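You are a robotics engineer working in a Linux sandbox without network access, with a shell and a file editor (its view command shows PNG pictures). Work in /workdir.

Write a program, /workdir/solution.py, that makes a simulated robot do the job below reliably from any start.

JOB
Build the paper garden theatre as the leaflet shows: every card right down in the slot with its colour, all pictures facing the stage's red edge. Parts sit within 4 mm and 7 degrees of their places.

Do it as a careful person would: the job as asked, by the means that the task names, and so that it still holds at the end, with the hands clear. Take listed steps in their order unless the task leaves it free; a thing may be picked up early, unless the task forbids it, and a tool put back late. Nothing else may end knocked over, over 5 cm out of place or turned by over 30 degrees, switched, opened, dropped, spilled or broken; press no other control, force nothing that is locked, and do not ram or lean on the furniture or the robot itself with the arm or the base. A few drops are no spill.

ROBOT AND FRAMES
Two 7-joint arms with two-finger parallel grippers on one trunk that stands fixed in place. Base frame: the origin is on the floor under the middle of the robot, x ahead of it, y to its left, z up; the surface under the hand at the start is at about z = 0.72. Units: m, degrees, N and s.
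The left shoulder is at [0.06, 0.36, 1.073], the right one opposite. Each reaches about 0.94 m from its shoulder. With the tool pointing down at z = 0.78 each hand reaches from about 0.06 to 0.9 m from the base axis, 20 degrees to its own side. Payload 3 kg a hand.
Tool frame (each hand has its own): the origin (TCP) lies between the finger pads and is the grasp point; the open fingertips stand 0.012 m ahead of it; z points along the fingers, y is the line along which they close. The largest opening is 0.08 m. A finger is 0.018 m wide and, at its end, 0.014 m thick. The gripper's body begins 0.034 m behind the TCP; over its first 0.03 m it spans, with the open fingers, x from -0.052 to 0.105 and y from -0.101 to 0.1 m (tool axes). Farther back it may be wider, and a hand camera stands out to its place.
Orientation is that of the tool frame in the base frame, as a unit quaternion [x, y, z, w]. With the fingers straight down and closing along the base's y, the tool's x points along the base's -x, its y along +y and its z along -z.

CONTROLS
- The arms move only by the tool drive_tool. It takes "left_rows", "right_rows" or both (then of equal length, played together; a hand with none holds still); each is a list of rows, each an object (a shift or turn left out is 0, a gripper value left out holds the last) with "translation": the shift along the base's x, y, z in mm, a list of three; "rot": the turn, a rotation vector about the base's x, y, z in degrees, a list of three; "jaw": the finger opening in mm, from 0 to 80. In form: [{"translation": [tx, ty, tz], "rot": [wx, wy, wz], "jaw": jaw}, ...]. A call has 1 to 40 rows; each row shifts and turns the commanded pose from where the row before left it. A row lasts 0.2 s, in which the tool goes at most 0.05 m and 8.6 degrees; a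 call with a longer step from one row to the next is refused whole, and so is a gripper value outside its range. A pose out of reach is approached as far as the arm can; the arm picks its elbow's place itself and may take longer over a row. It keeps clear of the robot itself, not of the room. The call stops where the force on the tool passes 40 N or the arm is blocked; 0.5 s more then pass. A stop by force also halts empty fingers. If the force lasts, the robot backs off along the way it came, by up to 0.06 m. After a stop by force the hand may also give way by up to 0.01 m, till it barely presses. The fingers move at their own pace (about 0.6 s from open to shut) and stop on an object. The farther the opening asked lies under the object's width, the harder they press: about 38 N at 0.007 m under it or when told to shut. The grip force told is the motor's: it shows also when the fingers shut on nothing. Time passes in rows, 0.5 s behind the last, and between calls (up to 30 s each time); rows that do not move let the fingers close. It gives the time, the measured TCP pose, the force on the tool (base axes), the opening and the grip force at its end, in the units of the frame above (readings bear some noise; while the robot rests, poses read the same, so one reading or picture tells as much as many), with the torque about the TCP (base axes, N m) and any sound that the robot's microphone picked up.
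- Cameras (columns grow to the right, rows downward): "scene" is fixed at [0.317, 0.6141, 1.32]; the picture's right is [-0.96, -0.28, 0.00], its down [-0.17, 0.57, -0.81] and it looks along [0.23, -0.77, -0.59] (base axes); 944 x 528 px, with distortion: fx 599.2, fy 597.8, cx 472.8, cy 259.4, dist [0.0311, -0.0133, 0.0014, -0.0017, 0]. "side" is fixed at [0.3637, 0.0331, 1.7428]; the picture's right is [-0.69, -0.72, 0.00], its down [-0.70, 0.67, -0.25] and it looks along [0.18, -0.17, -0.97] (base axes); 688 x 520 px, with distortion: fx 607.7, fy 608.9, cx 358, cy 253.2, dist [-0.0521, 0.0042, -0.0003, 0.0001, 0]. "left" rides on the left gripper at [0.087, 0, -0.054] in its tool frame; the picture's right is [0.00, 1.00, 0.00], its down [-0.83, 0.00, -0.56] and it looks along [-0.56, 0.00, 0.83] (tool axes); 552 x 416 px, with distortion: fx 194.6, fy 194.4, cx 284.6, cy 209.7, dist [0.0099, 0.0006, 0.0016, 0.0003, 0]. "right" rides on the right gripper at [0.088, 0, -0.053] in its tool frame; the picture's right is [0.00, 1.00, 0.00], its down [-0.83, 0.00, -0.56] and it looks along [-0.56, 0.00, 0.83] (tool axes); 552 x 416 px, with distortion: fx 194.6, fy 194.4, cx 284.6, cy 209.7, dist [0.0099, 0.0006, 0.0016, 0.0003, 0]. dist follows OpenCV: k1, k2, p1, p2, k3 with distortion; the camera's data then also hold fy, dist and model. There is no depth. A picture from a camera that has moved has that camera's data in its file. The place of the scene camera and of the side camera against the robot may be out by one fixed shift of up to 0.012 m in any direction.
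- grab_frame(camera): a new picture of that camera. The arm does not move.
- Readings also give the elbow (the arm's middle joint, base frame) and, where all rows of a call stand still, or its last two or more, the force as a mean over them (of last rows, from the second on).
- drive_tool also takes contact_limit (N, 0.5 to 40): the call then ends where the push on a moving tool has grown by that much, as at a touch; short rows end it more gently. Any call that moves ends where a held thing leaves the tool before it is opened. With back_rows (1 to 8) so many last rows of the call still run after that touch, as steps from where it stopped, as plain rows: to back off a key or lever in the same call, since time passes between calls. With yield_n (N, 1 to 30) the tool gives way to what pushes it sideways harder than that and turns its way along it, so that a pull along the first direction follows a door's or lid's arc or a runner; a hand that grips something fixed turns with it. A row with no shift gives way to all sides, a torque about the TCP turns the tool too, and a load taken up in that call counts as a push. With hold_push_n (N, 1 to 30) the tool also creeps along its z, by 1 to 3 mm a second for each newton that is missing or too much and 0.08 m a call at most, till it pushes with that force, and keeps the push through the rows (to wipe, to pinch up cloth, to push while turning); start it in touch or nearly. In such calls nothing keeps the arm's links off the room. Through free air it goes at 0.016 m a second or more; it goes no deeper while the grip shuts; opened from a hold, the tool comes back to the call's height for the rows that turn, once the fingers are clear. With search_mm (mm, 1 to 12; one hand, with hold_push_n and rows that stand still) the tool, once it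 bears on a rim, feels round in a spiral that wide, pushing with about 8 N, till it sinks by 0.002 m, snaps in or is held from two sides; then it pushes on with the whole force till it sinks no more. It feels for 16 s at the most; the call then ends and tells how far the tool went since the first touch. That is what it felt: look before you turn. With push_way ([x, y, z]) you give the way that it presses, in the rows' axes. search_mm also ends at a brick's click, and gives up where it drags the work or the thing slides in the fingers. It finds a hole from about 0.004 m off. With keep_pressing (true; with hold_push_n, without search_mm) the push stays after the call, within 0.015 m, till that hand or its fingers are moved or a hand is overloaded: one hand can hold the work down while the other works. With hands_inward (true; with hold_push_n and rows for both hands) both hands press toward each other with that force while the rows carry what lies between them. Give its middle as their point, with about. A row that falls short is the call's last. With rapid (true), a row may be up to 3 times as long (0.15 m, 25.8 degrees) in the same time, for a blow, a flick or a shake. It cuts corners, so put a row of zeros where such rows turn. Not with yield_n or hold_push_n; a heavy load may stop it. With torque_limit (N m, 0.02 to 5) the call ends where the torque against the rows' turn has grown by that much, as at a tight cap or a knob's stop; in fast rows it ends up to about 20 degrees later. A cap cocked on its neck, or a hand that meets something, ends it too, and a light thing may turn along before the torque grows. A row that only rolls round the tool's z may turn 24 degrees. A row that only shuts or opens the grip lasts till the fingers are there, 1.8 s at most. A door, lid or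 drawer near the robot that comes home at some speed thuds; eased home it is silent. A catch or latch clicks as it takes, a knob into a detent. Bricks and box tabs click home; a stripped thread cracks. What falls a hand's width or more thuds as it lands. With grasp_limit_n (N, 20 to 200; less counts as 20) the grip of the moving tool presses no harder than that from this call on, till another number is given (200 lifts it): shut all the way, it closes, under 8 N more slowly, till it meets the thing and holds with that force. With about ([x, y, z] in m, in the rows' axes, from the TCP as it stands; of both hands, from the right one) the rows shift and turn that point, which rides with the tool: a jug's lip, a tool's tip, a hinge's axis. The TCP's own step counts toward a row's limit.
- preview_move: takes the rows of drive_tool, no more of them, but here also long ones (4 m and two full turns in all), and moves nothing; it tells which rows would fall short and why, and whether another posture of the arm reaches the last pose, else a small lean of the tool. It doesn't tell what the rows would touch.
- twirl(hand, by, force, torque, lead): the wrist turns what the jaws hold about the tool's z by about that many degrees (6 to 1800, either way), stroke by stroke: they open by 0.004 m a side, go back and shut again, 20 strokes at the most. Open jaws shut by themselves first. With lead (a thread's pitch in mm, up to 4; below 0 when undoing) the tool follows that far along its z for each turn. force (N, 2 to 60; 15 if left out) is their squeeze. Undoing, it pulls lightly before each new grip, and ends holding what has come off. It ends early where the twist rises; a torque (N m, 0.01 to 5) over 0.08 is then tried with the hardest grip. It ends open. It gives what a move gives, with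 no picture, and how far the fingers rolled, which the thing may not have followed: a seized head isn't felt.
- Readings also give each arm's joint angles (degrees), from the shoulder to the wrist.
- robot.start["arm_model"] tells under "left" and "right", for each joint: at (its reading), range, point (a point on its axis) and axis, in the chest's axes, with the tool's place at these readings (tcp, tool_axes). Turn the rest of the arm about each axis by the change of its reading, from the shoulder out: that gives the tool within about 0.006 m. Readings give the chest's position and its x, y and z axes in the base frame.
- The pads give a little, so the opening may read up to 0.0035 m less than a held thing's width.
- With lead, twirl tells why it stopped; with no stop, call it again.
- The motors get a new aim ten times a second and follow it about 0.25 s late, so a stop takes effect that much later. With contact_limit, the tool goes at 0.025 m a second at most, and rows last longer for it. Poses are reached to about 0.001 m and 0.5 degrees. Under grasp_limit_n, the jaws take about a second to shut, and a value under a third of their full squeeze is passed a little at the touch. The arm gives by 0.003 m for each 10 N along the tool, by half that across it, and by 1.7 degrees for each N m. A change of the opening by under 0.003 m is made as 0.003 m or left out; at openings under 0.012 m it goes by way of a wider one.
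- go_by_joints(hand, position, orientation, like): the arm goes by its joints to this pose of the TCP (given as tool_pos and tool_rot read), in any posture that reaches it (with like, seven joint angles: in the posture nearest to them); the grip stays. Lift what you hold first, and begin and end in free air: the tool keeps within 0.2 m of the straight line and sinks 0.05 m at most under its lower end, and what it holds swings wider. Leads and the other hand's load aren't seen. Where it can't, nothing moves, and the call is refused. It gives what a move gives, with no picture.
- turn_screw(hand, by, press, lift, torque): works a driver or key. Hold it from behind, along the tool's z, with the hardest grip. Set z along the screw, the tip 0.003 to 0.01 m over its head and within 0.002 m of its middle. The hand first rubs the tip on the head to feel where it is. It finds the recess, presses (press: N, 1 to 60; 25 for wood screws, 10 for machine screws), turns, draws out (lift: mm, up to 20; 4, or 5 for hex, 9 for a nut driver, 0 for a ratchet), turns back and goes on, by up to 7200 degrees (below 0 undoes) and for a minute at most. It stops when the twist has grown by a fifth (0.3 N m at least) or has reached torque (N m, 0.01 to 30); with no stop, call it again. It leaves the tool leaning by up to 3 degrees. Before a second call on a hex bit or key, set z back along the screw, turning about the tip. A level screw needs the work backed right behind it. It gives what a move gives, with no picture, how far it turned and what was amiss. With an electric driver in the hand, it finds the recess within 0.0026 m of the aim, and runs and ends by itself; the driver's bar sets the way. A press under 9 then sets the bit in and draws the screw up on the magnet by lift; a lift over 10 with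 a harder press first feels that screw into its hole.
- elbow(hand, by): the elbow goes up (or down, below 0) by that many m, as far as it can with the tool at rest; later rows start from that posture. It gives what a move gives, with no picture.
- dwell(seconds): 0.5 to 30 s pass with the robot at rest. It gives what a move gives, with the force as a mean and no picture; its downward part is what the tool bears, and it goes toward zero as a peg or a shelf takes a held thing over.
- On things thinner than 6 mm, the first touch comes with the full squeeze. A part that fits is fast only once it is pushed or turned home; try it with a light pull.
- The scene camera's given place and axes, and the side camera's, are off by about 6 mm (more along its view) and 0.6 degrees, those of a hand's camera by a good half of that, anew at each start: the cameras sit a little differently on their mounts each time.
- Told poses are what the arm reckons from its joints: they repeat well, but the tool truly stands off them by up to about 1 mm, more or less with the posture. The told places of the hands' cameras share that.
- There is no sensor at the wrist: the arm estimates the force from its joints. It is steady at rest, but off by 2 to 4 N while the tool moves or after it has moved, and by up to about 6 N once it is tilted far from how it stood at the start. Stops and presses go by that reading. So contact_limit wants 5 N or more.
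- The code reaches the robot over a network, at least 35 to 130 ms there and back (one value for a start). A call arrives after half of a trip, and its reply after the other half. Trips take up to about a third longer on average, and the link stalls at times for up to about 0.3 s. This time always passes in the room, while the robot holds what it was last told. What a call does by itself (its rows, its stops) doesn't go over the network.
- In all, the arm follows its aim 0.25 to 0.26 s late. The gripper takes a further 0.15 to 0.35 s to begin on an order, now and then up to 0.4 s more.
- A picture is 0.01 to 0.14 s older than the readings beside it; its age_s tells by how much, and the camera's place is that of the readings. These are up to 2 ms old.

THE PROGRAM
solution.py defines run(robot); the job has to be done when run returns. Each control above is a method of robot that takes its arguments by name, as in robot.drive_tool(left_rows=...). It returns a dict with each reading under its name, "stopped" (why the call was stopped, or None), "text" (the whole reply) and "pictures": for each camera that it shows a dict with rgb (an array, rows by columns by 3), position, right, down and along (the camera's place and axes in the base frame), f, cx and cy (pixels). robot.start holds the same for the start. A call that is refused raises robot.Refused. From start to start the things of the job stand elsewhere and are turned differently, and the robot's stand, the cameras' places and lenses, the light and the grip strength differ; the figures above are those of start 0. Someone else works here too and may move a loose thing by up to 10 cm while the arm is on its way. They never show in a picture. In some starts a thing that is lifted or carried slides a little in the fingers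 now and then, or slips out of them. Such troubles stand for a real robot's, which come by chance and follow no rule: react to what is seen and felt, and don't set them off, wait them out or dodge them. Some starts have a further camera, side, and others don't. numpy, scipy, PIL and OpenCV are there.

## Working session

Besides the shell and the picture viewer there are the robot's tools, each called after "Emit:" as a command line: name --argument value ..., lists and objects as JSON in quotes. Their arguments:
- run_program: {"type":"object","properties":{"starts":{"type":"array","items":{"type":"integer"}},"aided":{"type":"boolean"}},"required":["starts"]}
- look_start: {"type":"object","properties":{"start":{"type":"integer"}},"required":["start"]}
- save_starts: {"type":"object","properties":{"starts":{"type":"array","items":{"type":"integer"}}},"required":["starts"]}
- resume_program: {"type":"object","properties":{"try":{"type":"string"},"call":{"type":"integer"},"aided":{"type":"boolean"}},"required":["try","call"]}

Start 0 reads:
clock: 0.0
left_tool_pos: [0.6575, 0.2184, 1.057]
left_tool_rot: [-0.002, 1.0, -0.001, 0.0]
left_wrist_force: [0.0, 0.0, 0.0]
left_wrist_torque: [0.0, 0.0, 0.0]
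left_grip_width: 0.08
left_gripper_force: 0.0
left_joint angles: [8.0, 12.1, 5.7, 104.9, -1.3, 63.0, 14.3]
left_elbow: [0.204, 0.332, 1.365]
right_tool_pos: [0.4545, -0.3542, 1.0215]
right_tool_rot: [0.0, 1.0, 0.0, 0.001]
right_wrist_force: [0.0, 0.0, 0.0]
right_wrist_torque: [0.0, 0.0, 0.0]
right_grip_width: 0.08
right_gripper_force: 0.1
right_joint angles: [-1.4, -23.3, 2.2, 150.7, 1.1, 52.5, -0.1]
right_elbow: [0.0111, -0.356, 1.3959]
chest position: [0.0, 0.0, 1.0732]
chest axes: [[1.0, 0.0004, 0.0], [-0.0004, 1.0, 0.0], [0.0, 0.0, 1.0]]
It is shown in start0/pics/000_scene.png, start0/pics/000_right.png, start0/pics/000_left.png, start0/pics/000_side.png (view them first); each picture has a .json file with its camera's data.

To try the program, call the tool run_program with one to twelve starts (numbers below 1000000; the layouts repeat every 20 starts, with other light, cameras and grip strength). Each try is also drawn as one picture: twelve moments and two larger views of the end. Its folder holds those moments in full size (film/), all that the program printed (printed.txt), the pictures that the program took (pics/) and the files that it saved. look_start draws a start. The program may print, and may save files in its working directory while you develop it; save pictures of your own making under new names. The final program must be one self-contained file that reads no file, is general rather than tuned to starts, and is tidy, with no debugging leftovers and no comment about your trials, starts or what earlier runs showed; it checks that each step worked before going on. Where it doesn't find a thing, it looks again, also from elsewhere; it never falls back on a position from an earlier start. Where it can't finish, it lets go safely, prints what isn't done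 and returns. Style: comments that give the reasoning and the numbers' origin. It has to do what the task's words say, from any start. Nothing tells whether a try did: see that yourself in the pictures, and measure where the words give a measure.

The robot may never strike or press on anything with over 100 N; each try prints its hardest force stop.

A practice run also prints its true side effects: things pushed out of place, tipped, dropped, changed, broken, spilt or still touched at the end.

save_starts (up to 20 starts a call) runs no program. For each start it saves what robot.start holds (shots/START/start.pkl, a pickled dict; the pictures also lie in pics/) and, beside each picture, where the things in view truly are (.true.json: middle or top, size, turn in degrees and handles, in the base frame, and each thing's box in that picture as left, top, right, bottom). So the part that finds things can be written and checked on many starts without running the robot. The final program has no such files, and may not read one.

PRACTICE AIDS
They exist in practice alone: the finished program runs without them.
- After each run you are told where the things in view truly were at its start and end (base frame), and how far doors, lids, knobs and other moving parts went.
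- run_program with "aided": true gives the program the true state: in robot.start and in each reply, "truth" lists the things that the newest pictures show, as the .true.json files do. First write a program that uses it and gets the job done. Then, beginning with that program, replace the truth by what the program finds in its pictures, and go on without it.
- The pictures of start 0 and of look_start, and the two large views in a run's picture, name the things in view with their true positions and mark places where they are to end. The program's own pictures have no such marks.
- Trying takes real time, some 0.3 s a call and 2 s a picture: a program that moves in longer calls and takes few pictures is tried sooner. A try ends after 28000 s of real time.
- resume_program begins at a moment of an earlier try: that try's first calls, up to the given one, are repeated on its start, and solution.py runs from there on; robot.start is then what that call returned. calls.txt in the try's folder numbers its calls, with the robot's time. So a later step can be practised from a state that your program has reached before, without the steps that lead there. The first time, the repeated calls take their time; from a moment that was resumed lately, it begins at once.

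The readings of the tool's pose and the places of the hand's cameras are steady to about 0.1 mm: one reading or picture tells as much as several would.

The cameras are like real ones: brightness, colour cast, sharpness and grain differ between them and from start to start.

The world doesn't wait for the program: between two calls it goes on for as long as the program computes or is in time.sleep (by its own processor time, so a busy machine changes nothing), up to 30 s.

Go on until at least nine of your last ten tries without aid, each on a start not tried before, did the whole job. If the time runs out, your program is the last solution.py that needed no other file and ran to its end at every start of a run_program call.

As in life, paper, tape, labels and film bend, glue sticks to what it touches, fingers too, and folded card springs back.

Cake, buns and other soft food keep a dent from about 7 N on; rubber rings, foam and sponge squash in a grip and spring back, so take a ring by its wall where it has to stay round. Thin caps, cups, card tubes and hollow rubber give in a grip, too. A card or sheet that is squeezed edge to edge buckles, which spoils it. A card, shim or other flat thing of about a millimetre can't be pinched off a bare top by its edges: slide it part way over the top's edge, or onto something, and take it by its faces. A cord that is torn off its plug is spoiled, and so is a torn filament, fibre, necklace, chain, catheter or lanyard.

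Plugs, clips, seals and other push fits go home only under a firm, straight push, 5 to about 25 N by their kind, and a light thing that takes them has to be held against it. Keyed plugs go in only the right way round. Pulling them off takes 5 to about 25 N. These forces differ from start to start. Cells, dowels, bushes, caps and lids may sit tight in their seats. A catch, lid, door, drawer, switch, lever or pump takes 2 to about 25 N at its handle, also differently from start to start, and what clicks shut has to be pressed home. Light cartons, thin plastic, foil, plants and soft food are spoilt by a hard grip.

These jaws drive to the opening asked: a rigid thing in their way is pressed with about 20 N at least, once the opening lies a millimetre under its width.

```bash
cd /workdir; ls -laR . | head -60; nproc; free -g; python3 -V
```

```text
.:
total 16
drwxr-xr-x  4 agent agent 4096 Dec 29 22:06 .
drwxr-xr-x 22 root  root  4096 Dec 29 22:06 ..
drwxr-xr-x  2 agent agent 4096 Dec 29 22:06 pics
drwxr-xr-x  3 agent agent 4096 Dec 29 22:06 start0

./pics:
total 8
drwxr-xr-x 2 agent agent 4096 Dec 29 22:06 .
drwxr-xr-x 4 agent agent 4096 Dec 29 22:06 ..

./start0:
total 12
drwxr-xr-x 3 agent agent 4096 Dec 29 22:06 .
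drwxr-xr-x 4 agent agent 4096 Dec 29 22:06 ..
drwxr-xr-x 2 agent agent 4096 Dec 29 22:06 pics

./start0/pics:
total 1856
drwxr-xr-x 2 agent agent   4096 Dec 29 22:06 .
drwxr-xr-x 3 agent agent   4096 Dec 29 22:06 ..
-rw-r--r-- 1 agent agent    273 Jan  1  1970 000_left.json
-rw-r--r-- 1 agent agent 336631 Jan  1  1970 000_left.png
-rw-r--r-- 1 agent agent    273 Jan  1  1970 000_right.json
-rw-r--r-- 1 agent agent 305904 Jan  1  1970 000_right.png
-rw-r--r-- 1 agent agent    275 Jan  1  1970 000_scene.json
-rw-r--r-- 1 agent agent 611932 Jan  1  1970 000_scene.png
-rw-r--r-- 1 agent agent    277 Jan  1  1970 000_side.json
-rw-r--r-- 1 agent agent 613508 Jan  1  1970 000_side.png
2
               total        used        free      shared  buff/cache   available
Mem:               3           0           3           0           0           3
Swap:              0           0           0
Python 3.13.15
```

View /workdir/start0/pics/000_scene.png

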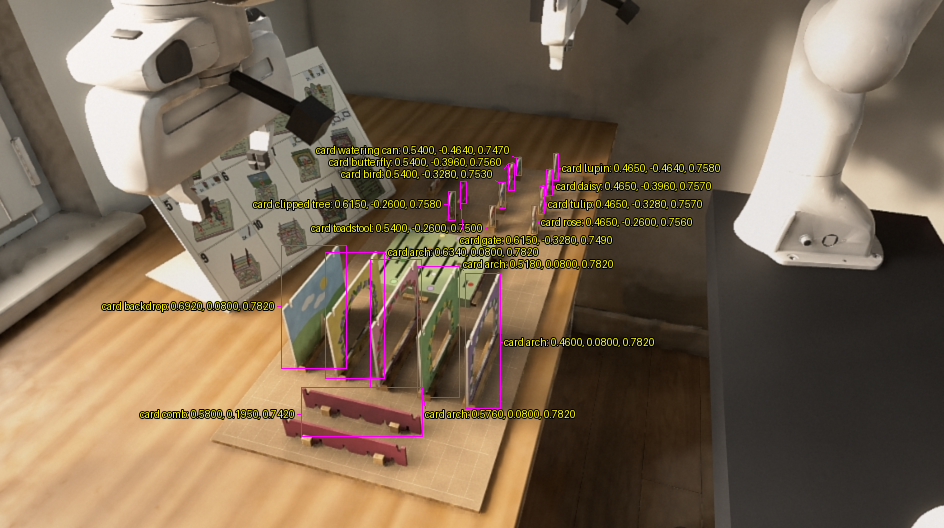

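View /workdir/start0/pics/000_right.png

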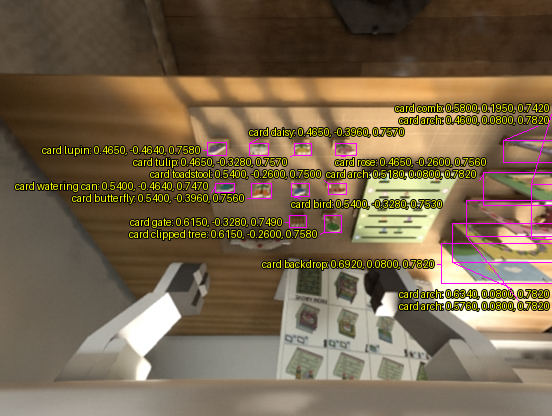

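View /workdir/start0/pics/000_left.png

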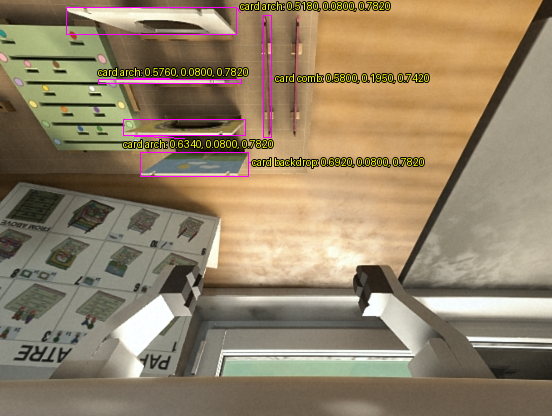

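View /workdir/start0/pics/000_side.png

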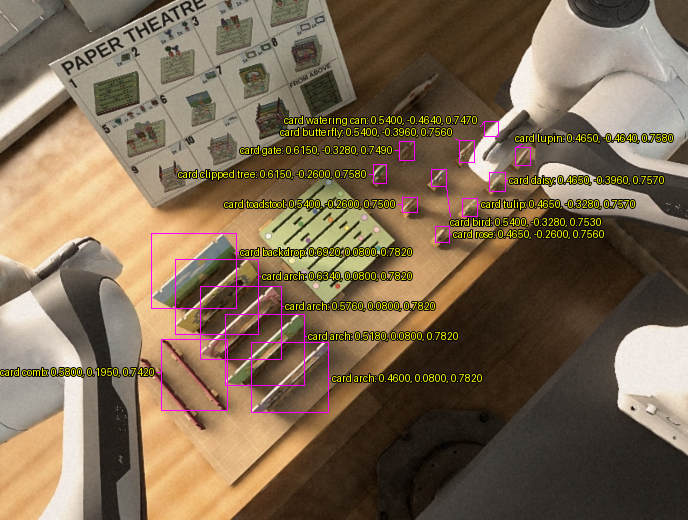

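Emit:
save_starts --starts '[0,1,2,3,4,5,6,7,8,9,10,11,12,13,14,15,16,17,18,19]'

```text
shots/0: start.pkl, pics/000_scene.true.json, pics/000_right.true.json, pics/000_left.true.json, pics/000_side.true.json
shots/1: start.pkl, pics/000_scene.true.json, pics/000_right.true.json, pics/000_left.true.json, pics/000_side.true.json
shots/2: start.pkl, pics/000_scene.true.json, pics/000_right.true.json, pics/000_left.true.json, pics/000_side.true.json
shots/3: start.pkl, pics/000_scene.true.json, pics/000_right.true.json, pics/000_left.true.json, pics/000_side.true.json
shots/4: start.pkl, pics/000_scene.true.json, pics/000_right.true.json, pics/000_left.true.json, pics/000_side.true.json
shots/5: start.pkl, pics/000_scene.true.json, pics/000_right.true.json, pics/000_left.true.json, pics/000_side.true.json
shots/6: start.pkl, pics/000_scene.true.json, pics/000_right.true.json, pics/000_left.true.json, pics/000_side.true.json
shots/7: start.pkl, pics/000_scene.true.json, pics/000_right.true.json, pics/000_left.true.json, pics/000_side.true.json
shots/8: start.pkl, pics/000_scene.true.json, pics/000_right.true.json, pics/000_left.true.json, pics/000_side.true.json
shots/9: start.pkl, pics/000_scene.true.json, pics/000_right.true.json, pics/000_left.true.json, pics/000_side.true.json
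shots/10: start.pkl, pics/000_scene.true.json, pics/000_right.true.json, pics/000_left.true.json, pics/000_side.true.json
shots/11: start.pkl, pics/000_scene.true.json, pics/000_right.true.json, pics/000_left.true.json, pics/000_side.true.json
shots/12: start.pkl, pics/000_scene.true.json, pics/000_right.true.json, pics/000_left.true.json, pics/000_side.true.json
shots/13: start.pkl, pics/000_scene.true.json, pics/000_right.true.json, pics/000_left.true.json, pics/000_side.true.json
shots/14: start.pkl, pics/000_scene.true.json, pics/000_right.true.json, pics/000_left.true.json, pics/000_side.true.json
shots/15: start.pkl, pics/000_scene.true.json, pics/000_right.true.json, pics/000_left.true.json, pics/000_side.true.json
shots/16: start.pkl, pics/000_scene.true.json, pics/000_right.true.json, pics/000_left.true.json, pics/000_side.true.json
shots/17: start.pkl, pics/000_scene.true.json, pics/000_right.true.json, pics/000_left.true.json, pics/000_side.true.json
shots/18: start.pkl, pics/000_scene.true.json, pics/000_right.true.json, pics/000_left.true.json, pics/000_side.true.json
shots/19: start.pkl, pics/000_scene.true.json, pics/000_right.true.json, pics/000_left.true.json, pics/000_side.true.json
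```

```bash
cd /workdir; for f in start0/pics/*.json; do echo $f; cat $f; echo; done; python3 -c "import cv2, scipy, numpy, PIL; print(cv2.__version__, scipy.__version__, numpy.__version__, PIL.__version__)"; pip list 2>/dev/null
```

```text
start0/pics/000_left.json
{"position": [0.5719, 0.2184, 1.1104], "right": [-0.0037, 1.0, -0.0022], "down": [0.8263, 0.0044, 0.5634], "along": [0.5634, 0.0003, -0.8263], "f": 194.6, "cx": 284.6, "cy": 209.7, "fy": 194.4, "dist": [0.0099, 0.0006, 0.0016, 0.0003, 0], "model": "radial", "age_s": 0.024}
start0/pics/000_right.json
{"position": [0.3677, -0.353, 1.0739], "right": [-0.0015, 1.0, -0.0012], "down": [0.8249, 0.002, 0.5651], "along": [0.5651, -0.0002, -0.8249], "f": 194.6, "cx": 284.6, "cy": 209.7, "fy": 194.4, "dist": [0.0099, 0.0006, 0.0016, 0.0003, 0], "model": "radial", "age_s": 0.022}
start0/pics/000_scene.json
{"position": [0.317, 0.6141, 1.32], "right": [-0.9586, -0.2847, 0.0], "down": [-0.1681, 0.5659, -0.8072], "along": [0.2298, -0.7738, -0.5903], "f": 599.2, "cx": 472.8, "cy": 259.4, "fy": 597.8, "dist": [0.0311, -0.0133, 0.0014, -0.0017, 0], "model": "radial", "age_s": 0.028}
start0/pics/000_side.json
{"position": [0.3637, 0.0331, 1.7428], "right": [-0.6939, -0.7201, 0.0], "down": [-0.6978, 0.6724, -0.2468], "along": [0.1777, -0.1712, -0.9691], "f": 607.7, "cx": 358.0, "cy": 253.2, "fy": 608.9, "dist": [-0.0521, 0.0042, -0.0003, 0.0001, 0], "model": "radial", "age_s": 0.02}
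4.12.0 1.16.1 2.3.5 12.3.0
```

```bash
cd /workdir; ls -la shots/0 shots/0/pics shots/1/pics; cat shots/0/pics/000_side.true.json; echo; python3 -c "
import pickle
d=pickle.load(open('shots/0/start.pkl','rb'))
for k,v in d.items():
    if k=='pictures':
        for c,p in v.items(): print(c,{kk:(vv.shape if hasattr(vv,'shape') else vv) for kk,vv in p.items()})
    else: print(k,repr(v))
"
```

```text
shots/0:
total 3872
drwxr-xr-x  3 agent agent    4096 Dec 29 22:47 .
drwxr-xr-x 22 agent agent    4096 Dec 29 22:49 ..
drwxr-xr-x  2 agent agent    4096 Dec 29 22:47 pics
-rw-r--r--  1 agent agent 3951878 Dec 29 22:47 start.pkl

shots/0/pics:
total 1864
drwxr-xr-x 2 agent agent   4096 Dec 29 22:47 .
drwxr-xr-x 3 agent agent   4096 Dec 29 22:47 ..
-rw-r--r-- 1 agent agent    273 Jan  1  1970 000_left.json
-rw-r--r-- 1 agent agent 344171 Jan  1  1970 000_left.png
-rw-r--r-- 1 agent agent   2462 Jan  1  1970 000_left.true.json
-rw-r--r-- 1 agent agent    273 Jan  1  1970 000_right.json
-rw-r--r-- 1 agent agent 286908 Jan  1  1970 000_right.png
-rw-r--r-- 1 agent agent   2789 Jan  1  1970 000_right.true.json
-rw-r--r-- 1 agent agent    275 Jan  1  1970 000_scene.json
-rw-r--r-- 1 agent agent 613139 Jan  1  1970 000_scene.png
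-rw-r--r-- 1 agent agent   2789 Jan  1  1970 000_scene.true.json
-rw-r--r-- 1 agent agent    277 Jan  1  1970 000_side.json
-rw-r--r-- 1 agent agent 613145 Jan  1  1970 000_side.png
-rw-r--r-- 1 agent agent   2789 Jan  1  1970 000_side.true.json

shots/1/pics:
total 1936
drwxr-xr-x 2 agent agent   4096 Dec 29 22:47 .
drwxr-xr-x 3 agent agent   4096 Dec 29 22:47 ..
-rw-r--r-- 1 agent agent    273 Jan  1  1970 000_left.json
-rw-r--r-- 1 agent agent 350356 Jan  1  1970 000_left.png
-rw-r--r-- 1 agent agent   2689 Jan  1  1970 000_left.true.json
-rw-r--r-- 1 agent agent    271 Jan  1  1970 000_right.json
-rw-r--r-- 1 agent agent 290794 Jan  1  1970 000_right.png
-rw-r--r-- 1 agent agent   2789 Jan  1  1970 000_right.true.json
-rw-r--r-- 1 agent agent    276 Jan  1  1970 000_scene.json
-rw-r--r-- 1 agent agent 698205 Jan  1  1970 000_scene.png
-rw-r--r-- 1 agent agent   2789 Jan  1  1970 000_scene.true.json
-rw-r--r-- 1 agent agent    276 Jan  1  1970 000_side.json
-rw-r--r-- 1 agent agent 595945 Jan  1  1970 000_side.png
-rw-r--r-- 1 agent agent   2789 Jan  1  1970 000_side.true.json
{"time_s": 0.0, "things": [{"name": "card rose", "centre": [0.465, -0.26, 0.756], "size": [0.027, 0.003, 0.061], "yaw": -90.0, "tilt": 0, "foot_top_z": [0.726, 0.787], "box": [435, 226, 449, 242]}, {"name": "card tulip", "centre": [0.465, -0.328, 0.757], "size": [0.027, 0.003, 0.061], "yaw": -90.0, "tilt": 0, "foot_top_z": [0.726, 0.787], "box": [462, 198, 477, 216]}, {"name": "card daisy", "centre": [0.465, -0.396, 0.757], "size": [0.028, 0.003, 0.062], "yaw": -90.0, "tilt": 0, "foot_top_z": [0.726, 0.788], "box": [489, 172, 505, 191]}, {"name": "card lupin", "centre": [0.465, -0.464, 0.758], "size": [0.027, 0.003, 0.063], "yaw": -90.0, "tilt": 0, "foot_top_z": [0.726, 0.789], "box": [515, 147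, 530, 165]}, {"name": "card toadstool", "centre": [0.54, -0.26, 0.75], "size": [0.032, 0.003, 0.047], "yaw": -90.0, "tilt": 0, "foot_top_z": [0.726, 0.773], "box": [402, 197, 417, 212]}, {"name": "card bird", "centre": [0.54, -0.328, 0.753], "size": [0.032, 0.003, 0.055], "yaw": -90.0, "tilt": 0, "foot_top_z": [0.726, 0.781], "box": [431, 169, 446, 186]}, {"name": "card butterfly", "centre": [0.54, -0.396, 0.756], "size": [0.034, 0.003, 0.061], "yaw": -90.0, "tilt": 0, "foot_top_z": [0.726, 0.787], "box": [459, 140, 474, 162]}, {"name": "card watering can", "centre": [0.54, -0.464, 0.747], "size": [0.033, 0.003, 0.041], "yaw": -90.0, "tilt": 0, "foot_top_z": [0.726, 0.767], "box": [484, 121, 498, 136]}, {"name": "card clipped tree", "centre": [0.615, -0.26, 0.758], "size": [0.028, 0.003, 0.063], "yaw": -90.0, "tilt": 0, "foot_top_z": [0.726, 0.789], "box": [373, 164, 386, 183]}, {"name": "card gate", "centre": [0.615, -0.328, 0.749], "size": [0.032, 0.003, 0.046], "yaw": -90.0, "tilt": 0, "foot_top_z": [0.726, 0.772], "box": [399, 141, 414, 160]}, {"name": "card backdrop", "centre": [0.692, 0.08, 0.782], "size": [0.144, 0.003, 0.113], "yaw": -90.0, "tilt": 0, "foot_top_z": [0.726, 0.839], "box": [151, 233, 236, 308]}, {"name": "card arch", "centre": [0.518, 0.08, 0.782], "size": [0.144, 0.003, 0.113], "yaw": -90.0, "tilt": 0, "foot_top_z": [0.726, 0.839], "box": [225, 314, 304, 385]}, {"name": "card arch", "centre": [0.634, 0.08, 0.782], "size": [0.144, 0.003, 0.113], "yaw": -90.0, "tilt": 0, "foot_top_z": [0.726, 0.839], "box": [175, 259, 258, 334]}, {"name": "card arch", "centre": [0.46, 0.08, 0.782], "size": [0.144, 0.003, 0.113], "yaw": -90.0, "tilt": 0, "foot_top_z": [0.726, 0.839], "box": [251, 342, 328, 412]}, {"name": "card arch", "centre": [0.576, 0.08, 0.782],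 "size": [0.144, 0.003, 0.113], "yaw": -90.0, "tilt": 0, "foot_top_z": [0.726, 0.839], "box": [200, 286, 281, 359]}, {"name": "card comb", "centre": [0.58, 0.195, 0.742], "size": [0.152, 0.003, 0.032], "yaw": 0.0, "tilt": 0, "foot_top_z": [0.726, 0.758], "box": [161, 339, 227, 410]}]}
stopped None
text 'clock: 0.0\nleft_tool_pos: [0.6575, 0.2184, 1.057]\nleft_tool_rot: [-0.002, 1.0, -0.001, 0.0]\nleft_wrist_force: [0.0, 0.0, 0.0]\nleft_wrist_torque: [0.0, 0.0, 0.0]\nleft_grip_width: 0.08\nleft_gripper_force: 0.0\nleft_joint angles: [8.0, 12.1, 5.7, 104.9, -1.3, 63.0, 14.3]\nleft_elbow: [0.204, 0.332, 1.365]\nright_tool_pos: [0.4545, -0.3542, 1.0215]\nright_tool_rot: [0.0, 1.0, 0.0, 0.001]\nright_wrist_force: [0.0, 0.0, 0.0]\nright_wrist_torque: [0.0, 0.0, 0.0]\nright_grip_width: 0.08\nright_gripper_force: 0.1\nright_joint angles: [-1.4, -23.3, 2.2, 150.7, 1.1, 52.5, -0.1]\nright_elbow: [0.0111, -0.356, 1.3959]\nchest position: [0.0, 0.0, 1.0732]\nchest axes: [[1.0, 0.0004, 0.0], [-0.0004, 1.0, 0.0], [0.0, 0.0, 1.0]]'
clock 0.0
left_tool_pos [0.6575, 0.2184, 1.057]
left_tool_rot [-0.002, 1.0, -0.001, 0.0]
left_wrist_force [0.0, 0.0, 0.0]
left_wrist_torque [0.0, 0.0, 0.0]
left_grip_width 0.08
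left_gripper_force 0.0
left_joint angles [8.0, 12.1, 5.7, 104.9, -1.3, 63.0, 14.3]
left_elbow [0.204, 0.332, 1.365]
right_tool_pos [0.4545, -0.3542, 1.0215]
right_tool_rot [0.0, 1.0, 0.0, 0.001]
right_wrist_force [0.0, 0.0, 0.0]
right_wrist_torque [0.0, 0.0, 0.0]
right_grip_width 0.08
right_gripper_force 0.1
right_joint angles [-1.4, -23.3, 2.2, 150.7, 1.1, 52.5, -0.1]
right_elbow [0.0111, -0.356, 1.3959]
chest position [0.0, 0.0, 1.0732]
chest axes [[1.0, 0.0004, 0.0], [-0.0004, 1.0, 0.0], [0.0, 0.0, 1.0]]
scene {'position': (3,), 'right': (3,), 'down': (3,), 'along': (3,), 'f': 599.2, 'cx': 472.8, 'cy': 259.4, 'fy': 597.8, 'dist': (5,), 'model': 'radial', 'age_s': 0.028, 'rgb': (528, 944, 3)}
right {'position': (3,), 'right': (3,), 'down': (3,), 'along': (3,), 'f': 194.6, 'cx': 284.6, 'cy': 209.7, 'fy': 194.4, 'dist': (5,), 'model': 'radial', 'age_s': 0.022, 'rgb': (416, 552, 3)}
left {'position': (3,), 'right': (3,), 'down': (3,), 'along': (3,), 'f': 194.6, 'cx': 284.6, 'cy': 209.7, 'fy': 194.4, 'dist': (5,), 'model': 'radial', 'age_s': 0.024, 'rgb': (416, 552, 3)}
side {'position': (3,), 'right': (3,), 'down': (3,), 'along': (3,), 'f': 607.7, 'cx': 358.0, 'cy': 253.2, 'fy': 608.9, 'dist': (5,), 'model': 'radial', 'age_s': 0.02, 'rgb': (520, 688, 3)}
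arm_model {'left': {'at': [8.01, 12.12, 5.72, 104.93, -1.29, 63.0, 14.32], 'range': [[-164.0, 164.0], [-99.0, 99.0], [-164.0, 164.0], [6.0, 174.0], [-164.0, 164.0], [-33.0, 179.0], [-209.0, 119.0]], 'point': [[0.06, 0.36, 0.0], [0.06, 0.36, 0.0], [0.1257, 0.3508, 0.309], [0.204, 0.3314, 0.2917], [0.5725, 0.2401, 0.191], [0.5725, 0.2401, 0.191], [0.6578, 0.2184, 0.084]], 'axis': [[0.0, 0.0, -1.0], [0.1393, 0.9903, 0.0], [-0.2079, 0.0292, -0.9777], [0.2351, 0.9717, -0.0209], [-0.8638, 0.2188, 0.4538], [0.2451, 0.9695, -0.0009], [0.0001, 0.0009, 1.0]], 'slides': [False, False, False, False, False, False, False], 'tcp': [0.6578, 0.2183, -0.016], 'tool_axes': [[-1.0, -0.0023, 0.0001], [-0.0023, 1.0, -0.0009], [-0.0001, -0.0009, -1.0]]}, 'right': {'at': [-1.44, -23.33, 2.23, 150.68, 1.08, 52.5, -0.06], 'range': [[-164.0, 164.0], [-99.0, 99.0], [-164.0, 164.0], [6.0, 174.0], [-164.0, 164.0], [-33.0, 179.0], [-209.0, 119.0]], 'point': [[0.06, -0.36, 0.0], [0.06, -0.36, 0.0], [-0.0651, -0.3569, 0.2902], [0.0107, -0.3555, 0.3228], [0.3659, -0.3543, 0.1554], [0.3659, -0.3543, 0.1554], [0.4542, -0.3544, 0.0486]], 'axis': [[0.0, 0.0, 1.0], [0.0251, 0.9997, 0.0], [-0.3959, 0.0099, 0.9182], [-0.0107, 0.9998, -0.0154], [0.7948, -0.0009, -0.6068], [0.0007, 1.0, -0.0004], [0.0025, -0.0004, -1.0]], 'slides': [False, False, False, False, False, False, False], 'tcp': [0.4544, -0.3545, -0.0514], 'tool_axes': [[-1.0, -0.0003, -0.0024], [-0.0003, 1.0, -0.0004], [0.0025, -0.0004, -1.0]]}}
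```

```bash
cd /workdir; mkdir -p dev v; cat > dev/lib.py <<'E'
import pickle, json, numpy as np, cv2, glob
def load(s): return pickle.load(open(f'/workdir/shots/{s}/start.pkl','rb'))
def truth(s):
    out=[]
    for f in glob.glob(f'/workdir/shots/{s}/pics/*.true.json'):
        for t in json.load(open(f))['things']:
            if not any(t['name']==o['name'] and t['centre']==o['centre'] for o in out): out.append(t)
    return out
def save(name,rgb): cv2.imwrite(f'/workdir/v/{name}.png',rgb[...,::-1])
E
python3 -c "
import sys; sys.path.insert(0,'dev')
from lib import *
for s in range(20):
    d=load(s)
    print(s,[(c,p['rgb'].shape[:2],p['f']) for c,p in d['pictures'].items()], d['left_tool_pos'], d['right_tool_pos'], d['chest position'])
    for t in truth(s): print('   ',t['name'],t['centre'],t['yaw'],t['size'],t['foot_top_z'], [k for k in t if k not in ('name','centre','yaw','size','foot_top_z','box','tilt')]) if s<6 else None
d=load(0)
save('a',cv2.resize(d['pictures']['side']['rgb'][0:220,40:370],None,fx=4,fy=4,interpolation=cv2.INTER_CUBIC))
save('b',cv2.resize(d['pictures']['scene']['rgb'][120:520,200:620],None,fx=3,fy=3,interpolation=cv2.INTER_CUBIC))
"
```

```text
0 [('scene', (528, 944), 599.2), ('right', (416, 552), 194.6), ('left', (416, 552), 194.6), ('side', (520, 688), 607.7)] [0.6575, 0.2184, 1.057] [0.4545, -0.3542, 1.0215] [0.0, 0.0, 1.0732]
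    card rose [0.465, -0.26, 0.756] -90.0 [0.027, 0.003, 0.061] [0.726, 0.787] []
    card tulip [0.465, -0.328, 0.757] -90.0 [0.027, 0.003, 0.061] [0.726, 0.787] []
    card daisy [0.465, -0.396, 0.757] -90.0 [0.028, 0.003, 0.062] [0.726, 0.788] []
    card lupin [0.465, -0.464, 0.758] -90.0 [0.027, 0.003, 0.063] [0.726, 0.789] []
    card toadstool [0.54, -0.26, 0.75] -90.0 [0.032, 0.003, 0.047] [0.726, 0.773] []
    card bird [0.54, -0.328, 0.753] -90.0 [0.032, 0.003, 0.055] [0.726, 0.781] []
    card butterfly [0.54, -0.396, 0.756] -90.0 [0.034, 0.003, 0.061] [0.726, 0.787] []
    card watering can [0.54, -0.464, 0.747] -90.0 [0.033, 0.003, 0.041] [0.726, 0.767] []
    card clipped tree [0.615, -0.26, 0.758] -90.0 [0.028, 0.003, 0.063] [0.726, 0.789] []
    card gate [0.615, -0.328, 0.749] -90.0 [0.032, 0.003, 0.046] [0.726, 0.772] []
    card backdrop [0.692, 0.08, 0.782] -90.0 [0.144, 0.003, 0.113] [0.726, 0.839] []
    card arch [0.518, 0.08, 0.782] -90.0 [0.144, 0.003, 0.113] [0.726, 0.839] []
    card arch [0.634, 0.08, 0.782] -90.0 [0.144, 0.003, 0.113] [0.726, 0.839] []
    card arch [0.46, 0.08, 0.782] -90.0 [0.144, 0.003, 0.113] [0.726, 0.839] []
    card arch [0.576, 0.08, 0.782] -90.0 [0.144, 0.003, 0.113] [0.726, 0.839] []
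    card comb [0.58, 0.195, 0.742] 0.0 [0.152, 0.003, 0.032] [0.726, 0.758] []
1 [('scene', (528, 944), 712.9), ('right', (416, 552), 194.6), ('left', (416, 552), 194.6), ('side', (520, 688), 536.5)] [0.6288, 0.2584, 1.0646] [0.4951, -0.1802, 1.0276] [-0.0, 0.0002, 1.073]
    card rose [0.615, -0.16, 0.756] -90.0 [0.027, 0.003, 0.061] [0.726, 0.787] []
    card tulip [0.615, -0.228, 0.757] -90.0 [0.027, 0.003, 0.061] [0.726, 0.787] []
    card daisy [0.615, -0.296, 0.757] -90.0 [0.028, 0.003, 0.062] [0.726, 0.788] []
    card lupin [0.615, -0.364, 0.758] -90.0 [0.027, 0.003, 0.063] [0.726, 0.789] []
    card toadstool [0.69, -0.16, 0.75] -90.0 [0.032, 0.003, 0.047] [0.726, 0.773] []
    card bird [0.69, -0.228, 0.753] -90.0 [0.032, 0.003, 0.055] [0.726, 0.781] []
    card butterfly [0.69, -0.296, 0.756] -90.0 [0.034, 0.003, 0.061] [0.726, 0.787] []
    card watering can [0.69, -0.364, 0.747] -90.0 [0.033, 0.003, 0.041] [0.726, 0.767] []
    card clipped tree [0.765, -0.16, 0.758] -90.0 [0.028, 0.003, 0.063] [0.726, 0.789] []
    card gate [0.765, -0.228, 0.749] -90.0 [0.032, 0.003, 0.046] [0.726, 0.772] []
    card backdrop [0.842, 0.18, 0.782] -90.0 [0.144, 0.003, 0.113] [0.726, 0.839] []
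    card arch [0.668, 0.18, 0.782] -90.0 [0.144, 0.003, 0.113] [0.726, 0.839] []
    card arch [0.784, 0.18, 0.782] -90.0 [0.144, 0.003, 0.113] [0.726, 0.839] []
    card arch [0.61, 0.18, 0.782] -90.0 [0.144, 0.003, 0.113] [0.726, 0.839] []
    card arch [0.726, 0.18, 0.782] -90.0 [0.144, 0.003, 0.113] [0.726, 0.839] []
    card comb [0.73, 0.295, 0.742] 0.0 [0.152, 0.003, 0.032] [0.726, 0.758] []
2 [('scene', (528, 944), 599.6), ('right', (416, 552), 194.6), ('left', (416, 552), 194.6), ('side', (520, 688), 617.9)] [0.6854, 0.0465, 0.9953] [0.3838, -0.358, 1.0326] [0.0, 0.0001, 1.0729]
    card rose [0.565, -0.36, 0.756] -90.0 [0.027, 0.003, 0.061] [0.726, 0.787] []
    card tulip [0.565, -0.428, 0.757] -90.0 [0.027, 0.003, 0.061] [0.726, 0.787] []
    card daisy [0.565, -0.496, 0.757] -90.0 [0.028, 0.003, 0.062] [0.726, 0.788] []
    card lupin [0.565, -0.564, 0.758] -90.0 [0.027, 0.003, 0.063] [0.726, 0.789] []
    card toadstool [0.64, -0.36, 0.75] -90.0 [0.032, 0.003, 0.047] [0.726, 0.773] []
    card bird [0.64, -0.428, 0.753] -90.0 [0.032, 0.003, 0.055] [0.726, 0.781] []
    card butterfly [0.64, -0.496, 0.756] -90.0 [0.034, 0.003, 0.061] [0.726, 0.787] []
    card watering can [0.64, -0.564, 0.747] -90.0 [0.033, 0.003, 0.041] [0.726, 0.767] []
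    card clipped tree [0.715, -0.36, 0.758] -90.0 [0.028, 0.003, 0.063] [0.726, 0.789] []
    card gate [0.715, -0.428, 0.749] -90.0 [0.032, 0.003, 0.046] [0.726, 0.772] []
    card backdrop [0.792, -0.02, 0.782] -90.0 [0.144, 0.003, 0.113] [0.726, 0.839] []
    card arch [0.618, -0.02, 0.782] -90.0 [0.144, 0.003, 0.113] [0.726, 0.839] []
    card arch [0.734, -0.02, 0.782] -90.0 [0.144, 0.003, 0.113] [0.726, 0.839] []
    card arch [0.56, -0.02, 0.782] -90.0 [0.144, 0.003, 0.113] [0.726, 0.839] []
    card arch [0.676, -0.02, 0.782] -90.0 [0.144, 0.003, 0.113] [0.726, 0.839] []
    card comb [0.68, 0.095, 0.742] 0.0 [0.152, 0.003, 0.032] [0.726, 0.758] []
3 [('scene', (528, 944), 712.9), ('right', (416, 552), 194.6), ('left', (416, 552), 194.6), ('side', (520, 688), 679.6)] [0.4177, 0.5797, 0.9717] [0.4378, -0.273, 1.027] [0.0, 0.0001, 1.073]
    card rose [0.615, -0.31, 0.756] -90.0 [0.027, 0.003, 0.061] [0.726, 0.787] []
    card tulip [0.615, -0.378, 0.757] -90.0 [0.027, 0.003, 0.061] [0.726, 0.787] []
    card daisy [0.615, -0.446, 0.757] -90.0 [0.028, 0.003, 0.062] [0.726, 0.788] []
    card lupin [0.615, -0.514, 0.758] -90.0 [0.027, 0.003, 0.063] [0.726, 0.789] []
    card toadstool [0.69, -0.31, 0.75] -90.0 [0.032, 0.003, 0.047] [0.726, 0.773] []
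    card bird [0.69, -0.378, 0.753] -90.0 [0.032, 0.003, 0.055] [0.726, 0.781] []
    card butterfly [0.69, -0.446, 0.756] -90.0 [0.034, 0.003, 0.061] [0.726, 0.787] []
    card watering can [0.69, -0.514, 0.747] -90.0 [0.033, 0.003, 0.041] [0.726, 0.767] []
    card clipped tree [0.765, -0.31, 0.758] -90.0 [0.028, 0.003, 0.063] [0.726, 0.789] []
    card gate [0.765, -0.378, 0.749] -90.0 [0.032, 0.003, 0.046] [0.726, 0.772] []
    card backdrop [0.842, 0.03, 0.782] -90.0 [0.144, 0.003, 0.113] [0.726, 0.839] []
    card arch [0.668, 0.03, 0.782] -90.0 [0.144, 0.003, 0.113] [0.726, 0.839] []
    card arch [0.784, 0.03, 0.782] -90.0 [0.144, 0.003, 0.113] [0.726, 0.839] []
    card arch [0.61, 0.03, 0.782] -90.0 [0.144, 0.003, 0.113] [0.726, 0.839] []
    card arch [0.726, 0.03, 0.782] -90.0 [0.144, 0.003, 0.113] [0.726, 0.839] []
    card comb [0.73, 0.145, 0.742] 0.0 [0.152, 0.003, 0.032] [0.726, 0.758] []
4 [('scene', (528, 944), 631.4), ('right', (416, 552), 194.6), ('left', (416, 552), 194.6), ('side', (520, 688), 672.7)] [0.6563, 0.1961, 1.0478] [0.6057, -0.3005, 0.9844] [0.0002, -0.0001, 1.0731]
    card rose [0.515, -0.21, 0.756] -90.0 [0.027, 0.003, 0.061] [0.726, 0.787] []
    card tulip [0.515, -0.278, 0.757] -90.0 [0.027, 0.003, 0.061] [0.726, 0.787] []
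    card daisy [0.515, -0.346, 0.757] -90.0 [0.028, 0.003, 0.062] [0.726, 0.788] []
    card lupin [0.515, -0.414, 0.758] -90.0 [0.027, 0.003, 0.063] [0.726, 0.789] []
    card toadstool [0.59, -0.21, 0.75] -90.0 [0.032, 0.003, 0.047] [0.726, 0.773] []
    card bird [0.59, -0.278, 0.753] -90.0 [0.032, 0.003, 0.055] [0.726, 0.781] []
    card butterfly [0.59, -0.346, 0.756] -90.0 [0.034, 0.003, 0.061] [0.726, 0.787] []
    card watering can [0.59, -0.414, 0.747] -90.0 [0.033, 0.003, 0.041] [0.726, 0.767] []
    card clipped tree [0.665, -0.21, 0.758] -90.0 [0.028, 0.003, 0.063] [0.726, 0.789] []
    card gate [0.665, -0.278, 0.749] -90.0 [0.032, 0.003, 0.046] [0.726, 0.772] []
    card backdrop [0.742, 0.13, 0.782] -90.0 [0.144, 0.003, 0.113] [0.726, 0.839] []
    card arch [0.568, 0.13, 0.782] -90.0 [0.144, 0.003, 0.113] [0.726, 0.839] []
    card arch [0.684, 0.13, 0.782] -90.0 [0.144, 0.003, 0.113] [0.726, 0.839] []
    card arch [0.51, 0.13, 0.782] -90.0 [0.144, 0.003, 0.113] [0.726, 0.839] []
    card arch [0.626, 0.13, 0.782] -90.0 [0.144, 0.003, 0.113] [0.726, 0.839] []
    card comb [0.63, 0.245, 0.742] 0.0 [0.152, 0.003, 0.032] [0.726, 0.758] []
5 [('scene', (528, 944), 561.1), ('right', (416, 552), 194.6), ('left', (416, 552), 194.6), ('side', (520, 688), 600.5)] [0.6686, 0.1257, 1.0528] [0.4831, -0.3331, 1.0495] [-0.0001, -0.0, 1.0729]
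    card rose [0.515, -0.26, 0.756] -90.0 [0.027, 0.003, 0.061] [0.726, 0.787] []
    card tulip [0.515, -0.328, 0.757] -90.0 [0.027, 0.003, 0.061] [0.726, 0.787] []
    card daisy [0.515, -0.396, 0.757] -90.0 [0.028, 0.003, 0.062] [0.726, 0.788] []
    card lupin [0.515, -0.464, 0.758] -90.0 [0.027, 0.003, 0.063] [0.726, 0.789] []
    card toadstool [0.59, -0.26, 0.75] -90.0 [0.032, 0.003, 0.047] [0.726, 0.773] []
    card bird [0.59, -0.328, 0.753] -90.0 [0.032, 0.003, 0.055] [0.726, 0.781] []
    card butterfly [0.59, -0.396, 0.756] -90.0 [0.034, 0.003, 0.061] [0.726, 0.787] []
    card watering can [0.59, -0.464, 0.747] -90.0 [0.033, 0.003, 0.041] [0.726, 0.767] []
    card clipped tree [0.665, -0.26, 0.758] -90.0 [0.028, 0.003, 0.063] [0.726, 0.789] []
    card gate [0.665, -0.328, 0.749] -90.0 [0.032, 0.003, 0.046] [0.726, 0.772] []
    card backdrop [0.742, 0.08, 0.782] -90.0 [0.144, 0.003, 0.113] [0.726, 0.839] []
    card arch [0.568, 0.08, 0.782] -90.0 [0.144, 0.003, 0.113] [0.726, 0.839] []
    card arch [0.684, 0.08, 0.782] -90.0 [0.144, 0.003, 0.113] [0.726, 0.839] []
    card arch [0.51, 0.08, 0.782] -90.0 [0.144, 0.003, 0.113] [0.726, 0.839] []
    card arch [0.626, 0.08, 0.782] -90.0 [0.144, 0.003, 0.113] [0.726, 0.839] []
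    card comb [0.63, 0.195, 0.742] 0.0 [0.152, 0.003, 0.032] [0.726, 0.758] []
6 [('scene', (528, 944), 594.6), ('right', (416, 552), 194.6), ('left', (416, 552), 194.6), ('side', (520, 688), 545.5)] [0.4068, 0.0563, 1.0599] [0.4754, -0.2827, 0.9814] [-0.0, 0.0, 1.0732]
7 [('scene', (528, 944), 712.9), ('right', (416, 552), 194.6), ('left', (416, 552), 194.6), ('side', (520, 688), 572.7)] [0.6009, 0.1049, 1.031] [0.4566, -0.3011, 1.0572] [0.0001, 0.0, 1.0732]
8 [('scene', (528, 944), 618.8), ('right', (416, 552), 194.6), ('left', (416, 552), 194.6), ('side', (520, 688), 669.0)] [0.5422, 0.1054, 0.9845] [0.5095, -0.4646, 1.0011] [-0.0001, -0.0001, 1.0728]
9 [('scene', (528, 944), 596.6), ('right', (416, 552), 194.6), ('left', (416, 552), 194.6), ('side', (520, 688), 679.6)] [0.4773, 0.0843, 1.057] [0.4864, -0.3763, 0.9754] [-0.0001, 0.0, 1.073]
10 [('scene', (528, 944), 712.9), ('right', (416, 552), 194.6), ('left', (416, 552), 194.6), ('side', (520, 688), 679.6)] [0.5344, 0.1627, 0.9938] [0.5654, -0.2338, 1.0296] [0.0002, 0.0001, 1.073]
11 [('scene', (528, 944), 712.9), ('right', (416, 552), 194.6), ('left', (416, 552), 194.6), ('side', (520, 688), 679.6)] [0.4987, 0.226, 1.0553] [0.5938, -0.1978, 1.0522] [-0.0, -0.0001, 1.0728]
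12 [('scene', (528, 944), 638.1), ('right', (416, 552), 194.6), ('left', (416, 552), 194.6), ('side', (520, 688), 679.6)] [0.6389, 0.2116, 1.018] [0.5434, -0.2597, 0.9854] [0.0001, 0.0001, 1.073]
13 [('scene', (528, 944), 591.9), ('right', (416, 552), 194.6), ('left', (416, 552), 194.6), ('side', (520, 688), 679.6)] [0.5068, 0.215, 0.9862] [0.481, -0.1793, 1.0423] [-0.0001, 0.0001, 1.073]
14 [('scene', (528, 944), 626.5), ('right', (416, 552), 194.6), ('left', (416, 552), 194.6), ('side', (520, 688), 659.3)] [0.5205, 0.2404, 1.041] [0.5494, -0.2481, 0.9751] [0.0, -0.0, 1.073]
15 [('scene', (528, 944), 649.1), ('right', (416, 552), 194.6), ('left', (416, 552), 194.6), ('side', (520, 688), 679.0)] [0.6314, -0.0171, 1.0264] [0.4508, -0.3869, 1.068] [0.0001, -0.0002, 1.073]
16 [('scene', (528, 944), 658.8), ('right', (416, 552), 194.6), ('left', (416, 552), 194.6), ('side', (520, 688), 679.6)] [0.5353, 0.1035, 1.0294] [0.4386, -0.2952, 1.047] [0.0001, -0.0001, 1.073]
17 [('scene', (528, 944), 562.1), ('right', (416, 552), 194.6), ('left', (416, 552), 194.6), ('side', (520, 688), 651.6)] [0.5058, 0.1304, 0.9692] [0.47, -0.26, 1.0443] [0.0002, -0.0, 1.0729]
18 [('scene', (528, 944), 555.6), ('right', (416, 552), 194.6), ('left', (416, 552), 194.6), ('side', (520, 688), 633.3)] [0.5588, 0.2371, 1.0387] [0.5411, -0.2985, 0.9696] [-0.0, 0.0, 1.073]
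19 [('scene', (528, 944), 712.9), ('right', (416, 552), 194.6), ('left', (416, 552), 194.6), ('side', (520, 688), 623.5)] [0.5169, 0.16, 1.0127] [0.5013, -0.3724, 1.067] [0.0001, -0.0001, 1.073]
```

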